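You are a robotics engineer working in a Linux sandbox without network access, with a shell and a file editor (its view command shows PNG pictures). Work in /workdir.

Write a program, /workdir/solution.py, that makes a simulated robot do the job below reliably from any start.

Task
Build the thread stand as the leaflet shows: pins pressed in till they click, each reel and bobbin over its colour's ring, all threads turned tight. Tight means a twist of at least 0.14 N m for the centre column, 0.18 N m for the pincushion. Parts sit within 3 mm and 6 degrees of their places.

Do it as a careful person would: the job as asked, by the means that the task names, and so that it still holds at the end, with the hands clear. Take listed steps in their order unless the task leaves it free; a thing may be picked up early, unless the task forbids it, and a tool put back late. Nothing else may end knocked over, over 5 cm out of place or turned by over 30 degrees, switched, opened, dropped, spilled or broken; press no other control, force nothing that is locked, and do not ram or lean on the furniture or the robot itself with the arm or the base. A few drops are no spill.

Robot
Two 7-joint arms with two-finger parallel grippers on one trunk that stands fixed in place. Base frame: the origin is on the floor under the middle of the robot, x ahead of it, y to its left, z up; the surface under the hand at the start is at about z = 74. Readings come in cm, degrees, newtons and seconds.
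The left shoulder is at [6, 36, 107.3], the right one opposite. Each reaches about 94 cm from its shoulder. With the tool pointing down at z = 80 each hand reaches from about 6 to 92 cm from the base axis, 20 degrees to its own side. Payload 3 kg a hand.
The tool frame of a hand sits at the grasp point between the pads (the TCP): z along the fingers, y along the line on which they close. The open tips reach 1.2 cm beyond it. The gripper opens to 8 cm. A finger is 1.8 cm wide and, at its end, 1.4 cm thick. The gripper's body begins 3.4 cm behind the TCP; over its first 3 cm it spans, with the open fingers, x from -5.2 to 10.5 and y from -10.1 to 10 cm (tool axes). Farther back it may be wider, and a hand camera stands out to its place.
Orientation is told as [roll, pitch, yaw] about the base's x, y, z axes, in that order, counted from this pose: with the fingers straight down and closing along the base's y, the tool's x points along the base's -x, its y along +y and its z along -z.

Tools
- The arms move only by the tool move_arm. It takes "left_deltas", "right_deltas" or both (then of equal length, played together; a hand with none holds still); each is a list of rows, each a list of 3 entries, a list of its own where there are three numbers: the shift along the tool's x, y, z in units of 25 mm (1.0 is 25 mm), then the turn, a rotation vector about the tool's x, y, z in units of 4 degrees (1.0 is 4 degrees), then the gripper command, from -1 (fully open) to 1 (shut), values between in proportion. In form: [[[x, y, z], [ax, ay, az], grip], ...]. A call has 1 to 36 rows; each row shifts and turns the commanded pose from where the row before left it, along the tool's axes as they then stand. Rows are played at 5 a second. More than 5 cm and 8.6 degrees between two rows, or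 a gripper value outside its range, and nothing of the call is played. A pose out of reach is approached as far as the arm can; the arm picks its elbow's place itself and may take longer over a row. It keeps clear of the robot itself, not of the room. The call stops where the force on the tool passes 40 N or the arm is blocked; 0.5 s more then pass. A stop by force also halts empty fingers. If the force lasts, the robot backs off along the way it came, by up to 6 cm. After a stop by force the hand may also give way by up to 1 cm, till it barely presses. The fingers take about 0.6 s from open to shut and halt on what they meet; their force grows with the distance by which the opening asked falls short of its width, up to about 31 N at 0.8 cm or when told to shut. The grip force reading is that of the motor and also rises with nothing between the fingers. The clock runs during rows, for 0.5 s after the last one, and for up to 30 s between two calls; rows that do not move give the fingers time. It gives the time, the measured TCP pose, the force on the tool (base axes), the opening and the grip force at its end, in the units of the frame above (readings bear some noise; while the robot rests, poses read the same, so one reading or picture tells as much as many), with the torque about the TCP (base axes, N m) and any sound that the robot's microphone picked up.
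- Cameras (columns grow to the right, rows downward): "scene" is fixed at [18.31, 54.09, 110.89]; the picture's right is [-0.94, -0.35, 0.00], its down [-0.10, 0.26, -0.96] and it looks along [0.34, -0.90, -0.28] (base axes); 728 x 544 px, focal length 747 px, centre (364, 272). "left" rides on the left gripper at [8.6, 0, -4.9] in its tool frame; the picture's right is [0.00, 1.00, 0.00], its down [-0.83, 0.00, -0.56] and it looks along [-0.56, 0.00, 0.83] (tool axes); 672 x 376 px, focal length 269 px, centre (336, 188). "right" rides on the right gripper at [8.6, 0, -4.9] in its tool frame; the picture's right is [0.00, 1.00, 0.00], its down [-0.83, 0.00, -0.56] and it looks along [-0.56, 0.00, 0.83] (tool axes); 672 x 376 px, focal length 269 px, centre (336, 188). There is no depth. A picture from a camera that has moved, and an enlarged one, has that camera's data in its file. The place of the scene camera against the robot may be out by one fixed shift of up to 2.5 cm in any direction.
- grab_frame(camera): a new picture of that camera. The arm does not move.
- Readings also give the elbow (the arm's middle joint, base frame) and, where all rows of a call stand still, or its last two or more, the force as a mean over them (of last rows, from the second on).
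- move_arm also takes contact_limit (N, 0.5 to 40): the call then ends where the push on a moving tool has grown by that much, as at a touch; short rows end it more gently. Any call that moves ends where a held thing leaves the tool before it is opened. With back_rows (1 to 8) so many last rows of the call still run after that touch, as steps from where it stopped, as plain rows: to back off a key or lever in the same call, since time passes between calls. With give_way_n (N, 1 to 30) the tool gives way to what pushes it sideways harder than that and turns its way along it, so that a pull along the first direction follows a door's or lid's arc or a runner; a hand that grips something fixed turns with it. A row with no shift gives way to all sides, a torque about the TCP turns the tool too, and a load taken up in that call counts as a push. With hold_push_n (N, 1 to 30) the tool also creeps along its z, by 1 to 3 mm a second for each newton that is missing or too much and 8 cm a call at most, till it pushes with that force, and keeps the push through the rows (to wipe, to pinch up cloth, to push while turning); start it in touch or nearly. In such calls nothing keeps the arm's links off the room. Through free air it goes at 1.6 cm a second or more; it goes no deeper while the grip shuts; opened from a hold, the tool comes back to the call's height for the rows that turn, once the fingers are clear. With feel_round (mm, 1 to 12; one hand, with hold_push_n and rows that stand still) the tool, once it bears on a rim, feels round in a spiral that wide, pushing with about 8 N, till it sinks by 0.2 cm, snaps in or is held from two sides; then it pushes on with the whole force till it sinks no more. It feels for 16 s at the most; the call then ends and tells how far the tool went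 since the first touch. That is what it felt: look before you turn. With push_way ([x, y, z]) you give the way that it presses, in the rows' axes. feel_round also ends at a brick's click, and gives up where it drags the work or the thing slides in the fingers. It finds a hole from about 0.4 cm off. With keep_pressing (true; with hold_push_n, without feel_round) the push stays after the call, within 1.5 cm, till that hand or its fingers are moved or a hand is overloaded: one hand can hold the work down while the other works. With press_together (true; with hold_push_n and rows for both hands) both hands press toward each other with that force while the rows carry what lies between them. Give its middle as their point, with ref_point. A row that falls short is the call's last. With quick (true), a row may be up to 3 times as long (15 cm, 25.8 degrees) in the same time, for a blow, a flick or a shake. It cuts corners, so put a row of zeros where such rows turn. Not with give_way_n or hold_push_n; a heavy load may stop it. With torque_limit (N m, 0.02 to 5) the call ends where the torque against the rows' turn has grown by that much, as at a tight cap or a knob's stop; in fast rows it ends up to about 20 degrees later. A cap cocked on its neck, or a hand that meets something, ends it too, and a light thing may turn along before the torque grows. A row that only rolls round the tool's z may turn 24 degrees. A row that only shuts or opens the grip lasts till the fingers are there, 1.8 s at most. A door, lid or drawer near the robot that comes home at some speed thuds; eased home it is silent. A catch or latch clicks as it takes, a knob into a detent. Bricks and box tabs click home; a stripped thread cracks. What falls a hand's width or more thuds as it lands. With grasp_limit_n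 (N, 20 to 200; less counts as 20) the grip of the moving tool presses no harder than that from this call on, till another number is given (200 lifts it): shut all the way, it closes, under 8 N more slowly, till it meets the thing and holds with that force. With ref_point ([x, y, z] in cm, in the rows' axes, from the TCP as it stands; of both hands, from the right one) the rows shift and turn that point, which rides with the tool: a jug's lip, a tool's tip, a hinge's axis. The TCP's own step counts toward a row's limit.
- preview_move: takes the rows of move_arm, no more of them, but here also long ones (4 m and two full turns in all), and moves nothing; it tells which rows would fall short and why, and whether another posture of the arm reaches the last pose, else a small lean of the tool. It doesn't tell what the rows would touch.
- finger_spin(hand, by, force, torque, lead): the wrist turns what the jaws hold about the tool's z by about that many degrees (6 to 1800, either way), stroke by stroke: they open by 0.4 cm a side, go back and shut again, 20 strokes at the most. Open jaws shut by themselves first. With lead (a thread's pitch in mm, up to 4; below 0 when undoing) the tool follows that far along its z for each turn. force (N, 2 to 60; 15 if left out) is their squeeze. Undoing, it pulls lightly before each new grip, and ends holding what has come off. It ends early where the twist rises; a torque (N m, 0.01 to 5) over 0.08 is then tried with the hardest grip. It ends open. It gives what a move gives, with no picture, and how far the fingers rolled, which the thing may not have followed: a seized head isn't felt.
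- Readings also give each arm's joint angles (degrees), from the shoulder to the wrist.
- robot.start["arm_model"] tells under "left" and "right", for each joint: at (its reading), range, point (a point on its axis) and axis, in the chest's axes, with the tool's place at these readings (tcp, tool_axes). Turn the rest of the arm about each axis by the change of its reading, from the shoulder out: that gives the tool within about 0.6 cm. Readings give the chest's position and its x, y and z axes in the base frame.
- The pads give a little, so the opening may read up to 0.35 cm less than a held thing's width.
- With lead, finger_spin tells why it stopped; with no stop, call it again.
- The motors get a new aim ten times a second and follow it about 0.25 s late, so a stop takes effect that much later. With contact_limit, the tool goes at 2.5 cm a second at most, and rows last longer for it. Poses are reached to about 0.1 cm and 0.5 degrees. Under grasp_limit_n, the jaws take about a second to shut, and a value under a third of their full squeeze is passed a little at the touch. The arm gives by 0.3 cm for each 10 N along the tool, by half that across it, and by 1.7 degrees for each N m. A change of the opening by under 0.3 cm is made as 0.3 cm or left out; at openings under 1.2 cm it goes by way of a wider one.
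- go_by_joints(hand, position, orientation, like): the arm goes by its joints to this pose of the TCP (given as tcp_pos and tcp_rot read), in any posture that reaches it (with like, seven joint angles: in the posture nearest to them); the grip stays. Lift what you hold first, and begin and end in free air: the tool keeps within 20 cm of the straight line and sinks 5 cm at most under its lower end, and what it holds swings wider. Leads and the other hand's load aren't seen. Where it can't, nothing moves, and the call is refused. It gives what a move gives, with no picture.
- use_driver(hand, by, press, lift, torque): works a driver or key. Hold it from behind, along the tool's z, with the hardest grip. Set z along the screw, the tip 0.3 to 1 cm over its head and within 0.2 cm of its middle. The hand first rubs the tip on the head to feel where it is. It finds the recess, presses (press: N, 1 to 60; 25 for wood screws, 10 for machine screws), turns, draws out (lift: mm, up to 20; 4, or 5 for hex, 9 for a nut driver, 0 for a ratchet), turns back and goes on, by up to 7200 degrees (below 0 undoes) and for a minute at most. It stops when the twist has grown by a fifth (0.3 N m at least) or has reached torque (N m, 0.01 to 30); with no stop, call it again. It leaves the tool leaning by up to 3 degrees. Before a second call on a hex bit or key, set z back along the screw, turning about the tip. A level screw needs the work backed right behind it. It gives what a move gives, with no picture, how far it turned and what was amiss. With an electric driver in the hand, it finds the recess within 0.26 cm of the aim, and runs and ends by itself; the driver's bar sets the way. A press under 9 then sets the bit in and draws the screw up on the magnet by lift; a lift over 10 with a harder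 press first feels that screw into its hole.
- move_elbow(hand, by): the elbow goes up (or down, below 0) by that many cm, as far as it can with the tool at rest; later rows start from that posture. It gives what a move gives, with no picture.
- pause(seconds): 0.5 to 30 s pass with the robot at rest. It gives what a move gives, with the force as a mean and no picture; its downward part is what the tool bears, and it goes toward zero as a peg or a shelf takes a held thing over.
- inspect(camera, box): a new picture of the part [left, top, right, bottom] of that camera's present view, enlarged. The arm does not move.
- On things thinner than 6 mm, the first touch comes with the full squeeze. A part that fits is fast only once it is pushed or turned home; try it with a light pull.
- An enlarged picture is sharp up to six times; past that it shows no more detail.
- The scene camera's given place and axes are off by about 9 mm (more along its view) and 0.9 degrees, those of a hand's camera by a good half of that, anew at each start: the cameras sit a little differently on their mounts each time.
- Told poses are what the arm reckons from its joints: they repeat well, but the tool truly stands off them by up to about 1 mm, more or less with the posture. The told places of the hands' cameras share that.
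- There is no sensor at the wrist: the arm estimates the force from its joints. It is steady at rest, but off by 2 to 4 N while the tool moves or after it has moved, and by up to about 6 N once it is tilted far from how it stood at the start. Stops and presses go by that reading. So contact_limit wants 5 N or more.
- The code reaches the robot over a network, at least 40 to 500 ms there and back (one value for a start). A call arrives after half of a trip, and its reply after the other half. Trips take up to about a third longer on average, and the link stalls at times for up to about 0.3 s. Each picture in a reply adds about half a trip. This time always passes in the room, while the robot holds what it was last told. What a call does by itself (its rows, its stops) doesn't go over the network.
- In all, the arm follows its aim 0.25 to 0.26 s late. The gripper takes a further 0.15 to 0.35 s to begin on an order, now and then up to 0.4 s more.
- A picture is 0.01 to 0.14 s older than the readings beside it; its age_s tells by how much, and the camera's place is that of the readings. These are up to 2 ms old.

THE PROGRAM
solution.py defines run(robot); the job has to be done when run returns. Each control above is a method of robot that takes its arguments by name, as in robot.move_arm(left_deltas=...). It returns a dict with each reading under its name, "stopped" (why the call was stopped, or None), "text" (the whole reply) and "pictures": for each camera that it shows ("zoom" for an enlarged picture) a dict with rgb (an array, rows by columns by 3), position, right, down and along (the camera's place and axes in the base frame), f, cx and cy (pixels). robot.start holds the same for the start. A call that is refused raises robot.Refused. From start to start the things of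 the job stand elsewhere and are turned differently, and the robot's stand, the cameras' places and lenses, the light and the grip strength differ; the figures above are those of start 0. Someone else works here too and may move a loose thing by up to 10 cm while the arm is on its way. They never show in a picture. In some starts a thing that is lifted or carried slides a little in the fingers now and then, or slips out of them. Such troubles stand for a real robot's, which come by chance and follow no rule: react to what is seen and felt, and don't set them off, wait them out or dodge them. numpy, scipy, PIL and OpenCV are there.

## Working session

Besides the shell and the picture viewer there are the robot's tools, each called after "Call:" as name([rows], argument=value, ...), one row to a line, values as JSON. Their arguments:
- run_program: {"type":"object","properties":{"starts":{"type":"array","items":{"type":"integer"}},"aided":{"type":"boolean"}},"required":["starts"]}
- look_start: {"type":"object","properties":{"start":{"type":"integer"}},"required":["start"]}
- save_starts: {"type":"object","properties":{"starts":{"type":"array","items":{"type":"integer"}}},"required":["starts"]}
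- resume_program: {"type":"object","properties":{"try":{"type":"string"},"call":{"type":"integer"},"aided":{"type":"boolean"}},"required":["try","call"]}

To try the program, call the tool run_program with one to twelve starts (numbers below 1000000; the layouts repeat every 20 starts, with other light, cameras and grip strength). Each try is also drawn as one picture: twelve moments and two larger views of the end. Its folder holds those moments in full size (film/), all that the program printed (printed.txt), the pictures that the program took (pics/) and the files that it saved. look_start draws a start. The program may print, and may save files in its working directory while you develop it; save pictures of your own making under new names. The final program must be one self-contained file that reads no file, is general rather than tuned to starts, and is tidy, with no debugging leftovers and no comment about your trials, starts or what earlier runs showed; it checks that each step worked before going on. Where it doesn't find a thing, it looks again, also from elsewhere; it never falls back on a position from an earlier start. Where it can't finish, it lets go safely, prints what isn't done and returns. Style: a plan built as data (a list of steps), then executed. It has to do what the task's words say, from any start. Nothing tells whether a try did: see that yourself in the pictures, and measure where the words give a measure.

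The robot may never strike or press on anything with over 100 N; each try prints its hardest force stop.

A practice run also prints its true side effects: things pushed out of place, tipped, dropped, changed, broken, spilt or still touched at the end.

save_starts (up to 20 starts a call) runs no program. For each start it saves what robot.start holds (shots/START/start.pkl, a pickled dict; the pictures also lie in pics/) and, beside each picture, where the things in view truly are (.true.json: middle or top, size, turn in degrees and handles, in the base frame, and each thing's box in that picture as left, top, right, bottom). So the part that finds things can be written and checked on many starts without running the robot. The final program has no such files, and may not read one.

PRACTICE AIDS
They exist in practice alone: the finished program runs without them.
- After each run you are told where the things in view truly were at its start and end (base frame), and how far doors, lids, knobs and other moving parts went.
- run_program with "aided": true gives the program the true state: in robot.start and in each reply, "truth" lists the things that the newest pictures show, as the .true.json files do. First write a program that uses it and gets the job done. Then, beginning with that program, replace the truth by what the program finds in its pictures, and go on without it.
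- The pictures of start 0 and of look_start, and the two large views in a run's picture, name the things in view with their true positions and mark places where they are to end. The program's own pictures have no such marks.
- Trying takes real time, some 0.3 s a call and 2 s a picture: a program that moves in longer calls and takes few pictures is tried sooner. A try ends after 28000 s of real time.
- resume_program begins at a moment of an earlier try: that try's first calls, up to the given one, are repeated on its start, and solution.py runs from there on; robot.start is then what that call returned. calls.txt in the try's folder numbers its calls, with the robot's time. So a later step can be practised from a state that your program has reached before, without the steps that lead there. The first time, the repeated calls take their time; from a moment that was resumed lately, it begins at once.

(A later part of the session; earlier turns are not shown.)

View /workdir/pics/b.png

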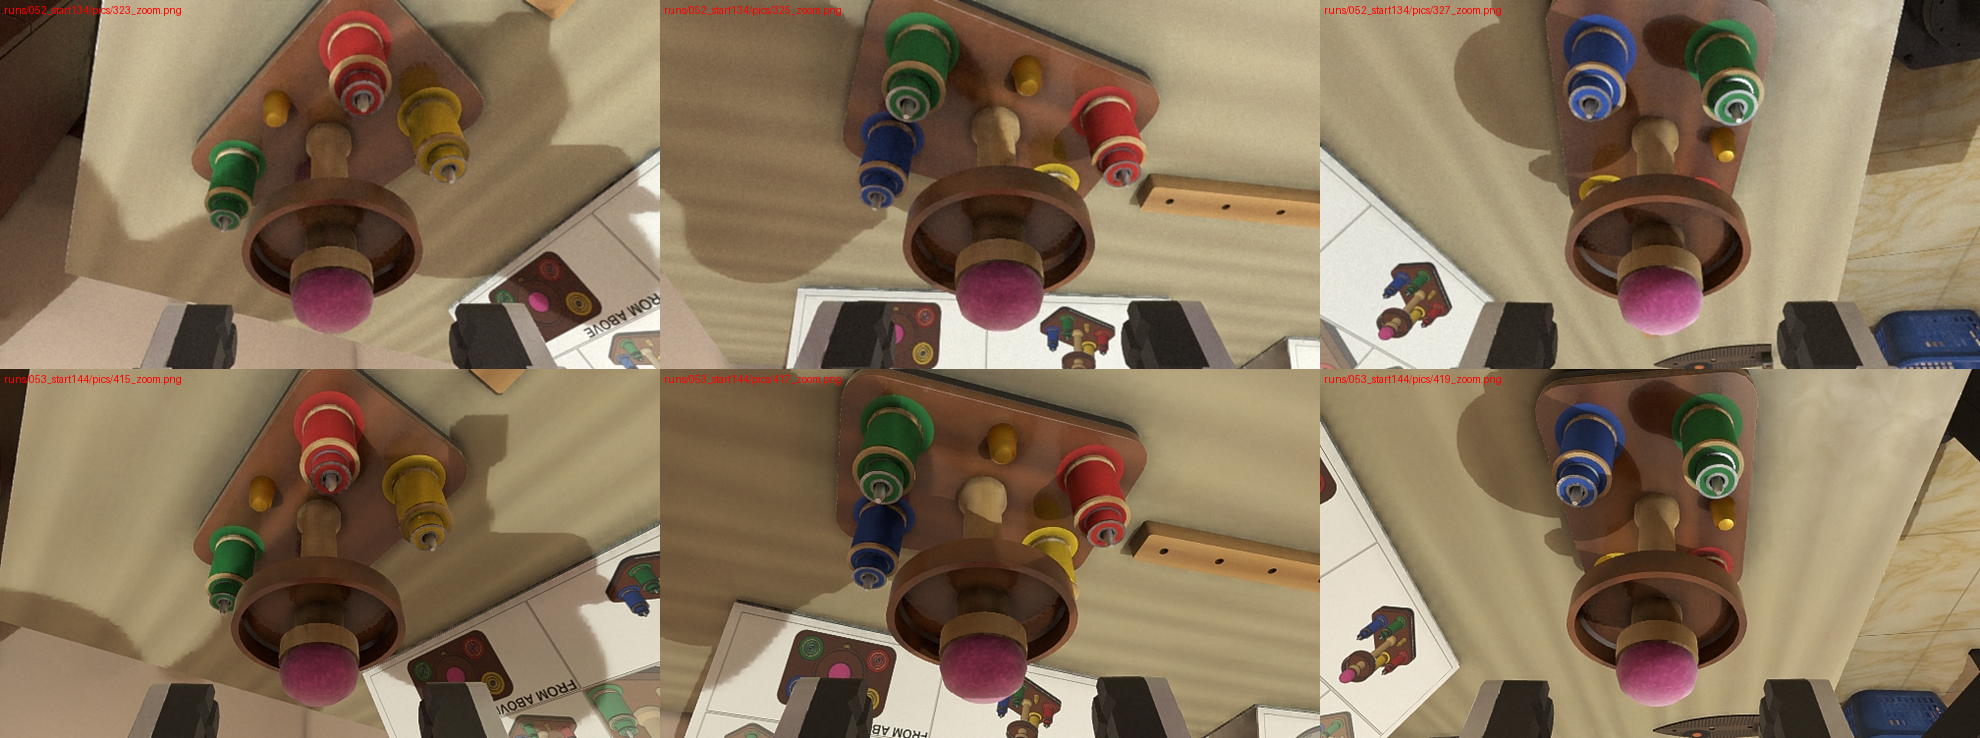

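View /workdir/pics/a.png

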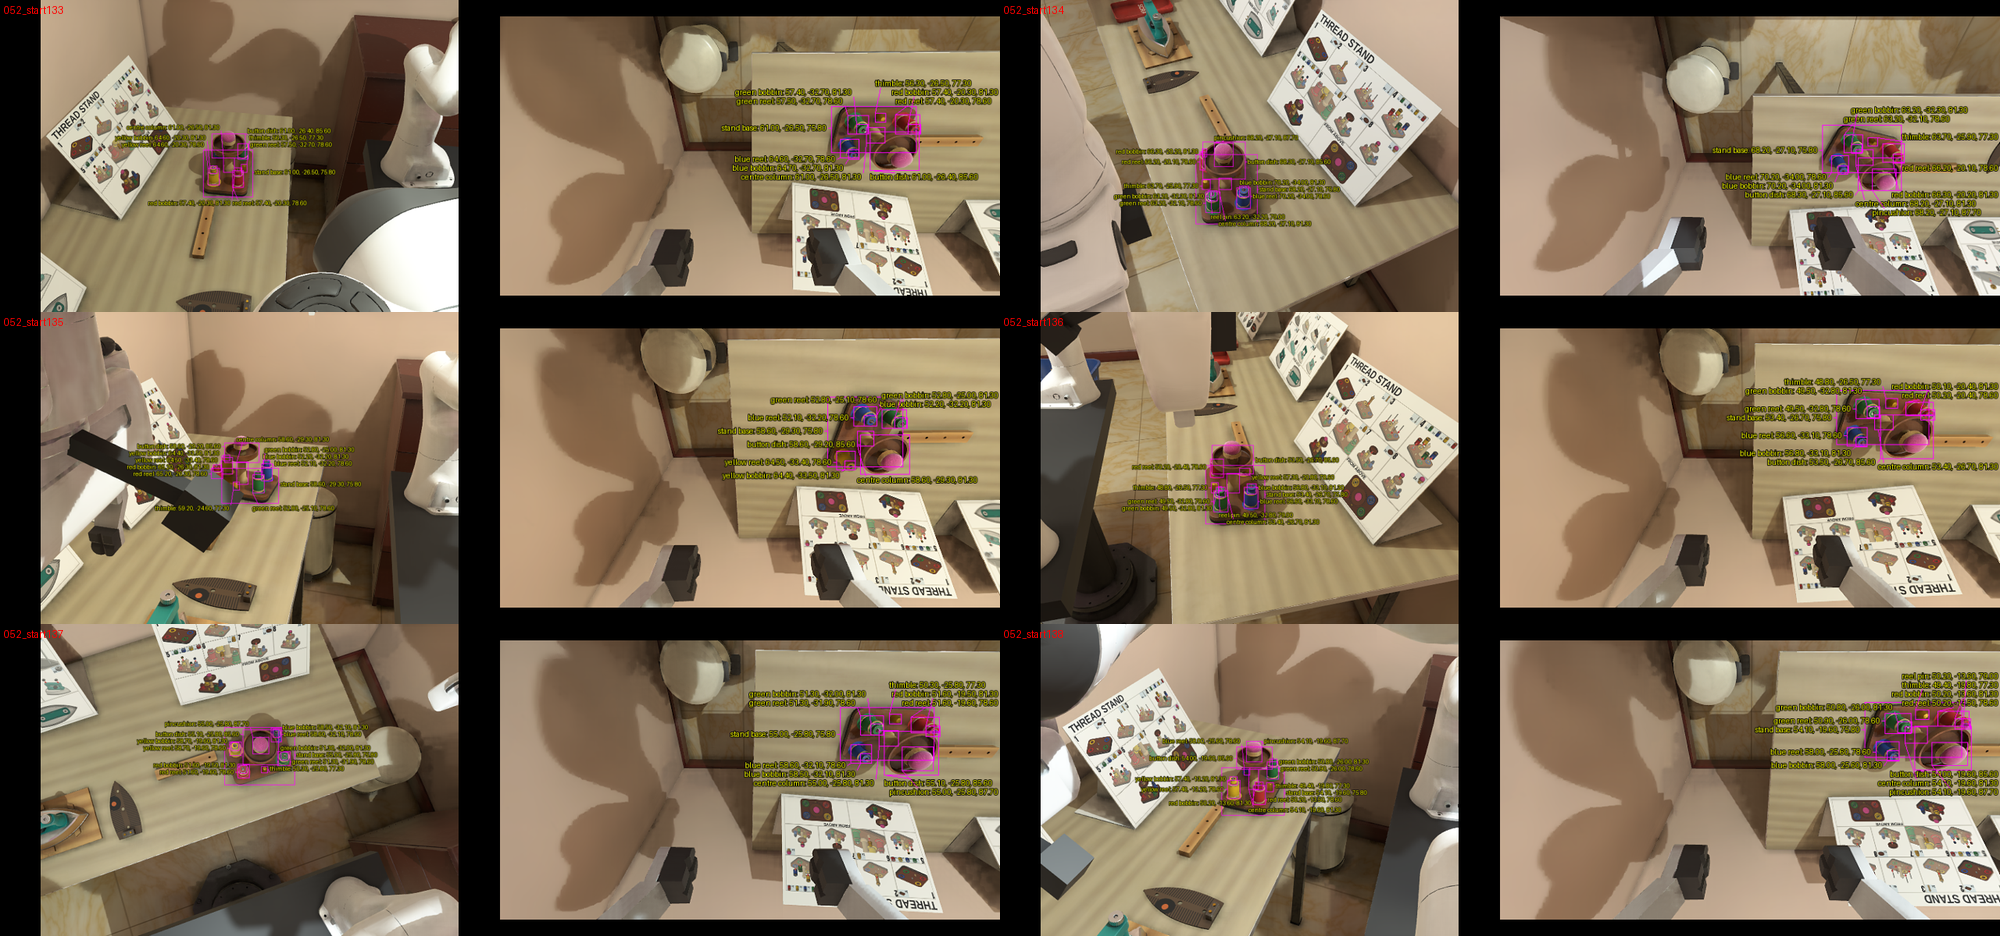

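```bash
cd /workdir && md5sum solution.py && python -m pyflakes solution.py 2>&1 | head; grep -nE "open\(|pickle|truth|imwrite|\.save\(|np\.load|DEBUG|debug|TODO|start [0-9]+|trial" solution.py | head -20; grep -nE "^(import|from) " solution.py; grep -n "print(" solution.py; awk 'length>120' solution.py | wc -l; sed -n 1,30p solution.py; tail -75 solution.py
```

```text
277a5957010b63fffb7c1a2d35adce2c  solution.py
python3.13: No module named pyflakes
569:        def all_misses(trial):
570:            moved = nudge(thing, trial @ freedom)
571:            return np.concatenate([trial] + [misses(moved @ pose) for pose, misses in pairs])
651:    def apply(trial):
653:            picture.remount(0.5 * trial[:6])
654:        return nudge(base, trial[6:] @ freedom) @ base.pose
656:    def ring_misses(trial):
657:        centres = apply(trial).at(rings)
659:        return np.append(trial, misses)
666:        def all_misses(trial):
667:            pose = apply(trial)
668:            return np.concatenate([trial] + [0.5 * misses(pose) for misses in pairs])
1136:    def trials(self, thing, centre, reach):
1175:        for batches, coarseness, freedom in self.trials(self[name], centre, reach):
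7:from collections import Counter, namedtuple
8:from dataclasses import dataclass, replace
9:from functools import cache, reduce
10:from itertools import chain, cycle, islice, product
12:import cv2
13:import numpy as np
14:from scipy.ndimage import map_coordinates
15:from scipy.optimize import least_squares
16:from scipy.spatial import Delaunay, cKDTree
17:from scipy.spatial.transform import Rotation
2004:                print(self.doubt([step.part], f"the {step.part} is no longer on its seat"))
2026:                print(slip)
2030:                print(trouble)
2051:    print("Not done: " + ", ".join(step.part for step in to_do) if to_do else "The thread stand is built.")
0
"""Builds the thread stand: column, pins, reels, bobbins, thimble, dish and pincushion.

Lengths are in cm and angles in degrees. Every part is found by fitting its known shape to the
pictures of a hand camera, which is first calibrated on the rings of the stand's base. Grips and
paths are planned against what was found. PLAN, near the end, lists the leaflet's steps.
"""
from collections import Counter, namedtuple
from dataclasses import dataclass, replace
from functools import cache, reduce
from itertools import chain, cycle, islice, product

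import cv2
import numpy as np
from scipy.ndimage import map_coordinates
from scipy.optimize import least_squares
from scipy.spatial import Delaunay, cKDTree
from scipy.spatial.transform import Rotation

TABLE = 74.0
UP = np.array([0.0, 0.0, 1.0])
LEVEL = np.array([1.0, 1.0, 0.0])


class Trouble(Exception):
    """Something did not work out as planned; it may be worth another try."""


class Slipped(Trouble):
    """A part is no longer between the fingers; it is given as it was last held."""

    def fit_part(self, step):
        """Moves the step's part to its seat, or one stop nearer to it; tells whether it is seated."""
        if self.arm.load:
            self.find_lost()
            seated = self.deliver(step)
        else:
            self.find_lost(step.part)
            seated = self.finish_in_place(step) or self.fetch(step) and self.deliver(step)
        if seated:
            self.bench.mount(step.part, "base", on_base(step))
            if step.finish != "rest" or step.shape is DISH:
                self.bench.fixed.add(step.part)
        return seated

    def review(self, to_do):
        """Looks round the stand; the steps whose parts no longer rest on their seats are to be done again."""
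        bench, done = self.bench, [step for step in PLAN if step not in to_do]
        points = np.vstack([bench[step.part].skin for step in done])
        pictures = self.looks_round(bench["base"].centre + 5 * UP, REVIEW_LOOKS, points)
        bench.track_stand(*pictures)
        bench.cover(pictures)
        for place in (PEG_PLACE, *RINGS.values()):
            stack = [step for step in done if step.place == place and step.part not in bench.fixed]
            for step in reversed(stack):  # A part on its seat vouches for those under it.
                showing = [picture for picture in pictures if judge(bench[step.part], [picture]).shown > 0.5]
                if not showing or self.looks_seated(step, showing, LIKELY, 0.5):
                    break
                print(self.doubt([step.part], f"the {step.part} is no longer on its seat"))
                to_do.append(step)
        to_do.sort(key=PLAN.index)
        return True

    def withdraw(self):
        """Puts down whatever is still held, and takes the hands clear."""
        if not self.persist(self.set_down, attempts=3) and self.arm.load:
            self.touch_down()
        self.arm.rise(TABLE + 30)
        self.arm.travel(self.arm.home, self.bench.cloud())
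        return True

    def persist(self, action, *arguments, attempts=ATTEMPTS):
        """Repeats the action, whatever goes wrong, till it tells that it has worked; tells whether it ever did."""
        troubles = Counter()
        while attempts and REPEATS not in troubles.values():
            attempts -= 1
            try:
                if action(*arguments):
                    return True
            except Slipped as slip:
                print(slip)
                self.bench.last_seen[slip.part.name] = slip.part.centre
                self.arm.grip(self.arm.width + 1)
            except Exception as trouble:
                print(trouble)
                troubles[str(trouble)] += 1
        return False

    def work_off(self, to_do):
        """Does the steps in their order, up to the first that can't be done."""
        reviews = set(REVIEW_AFTER)
        while to_do and self.persist(self.fit_part, to_do[0]):
            if (done := to_do.pop(0).part) in reviews:
                reviews.remove(done)
                self.persist(self.review, to_do, attempts=2)


def run(robot):
    job, to_do = Job(robot), list(PLAN)
    if job.persist(job.survey, attempts=4):
        job.persist(job.enlist_left_arm, attempts=2)
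        for step in PLAN:
            job.persist(job.bring_out, step, attempts=4)
        job.work_off(to_do)
    job.persist(job.withdraw, attempts=2)
    print("Not done: " + ", ".join(step.part for step in to_do) if to_do else "The thread stand is built.")
```

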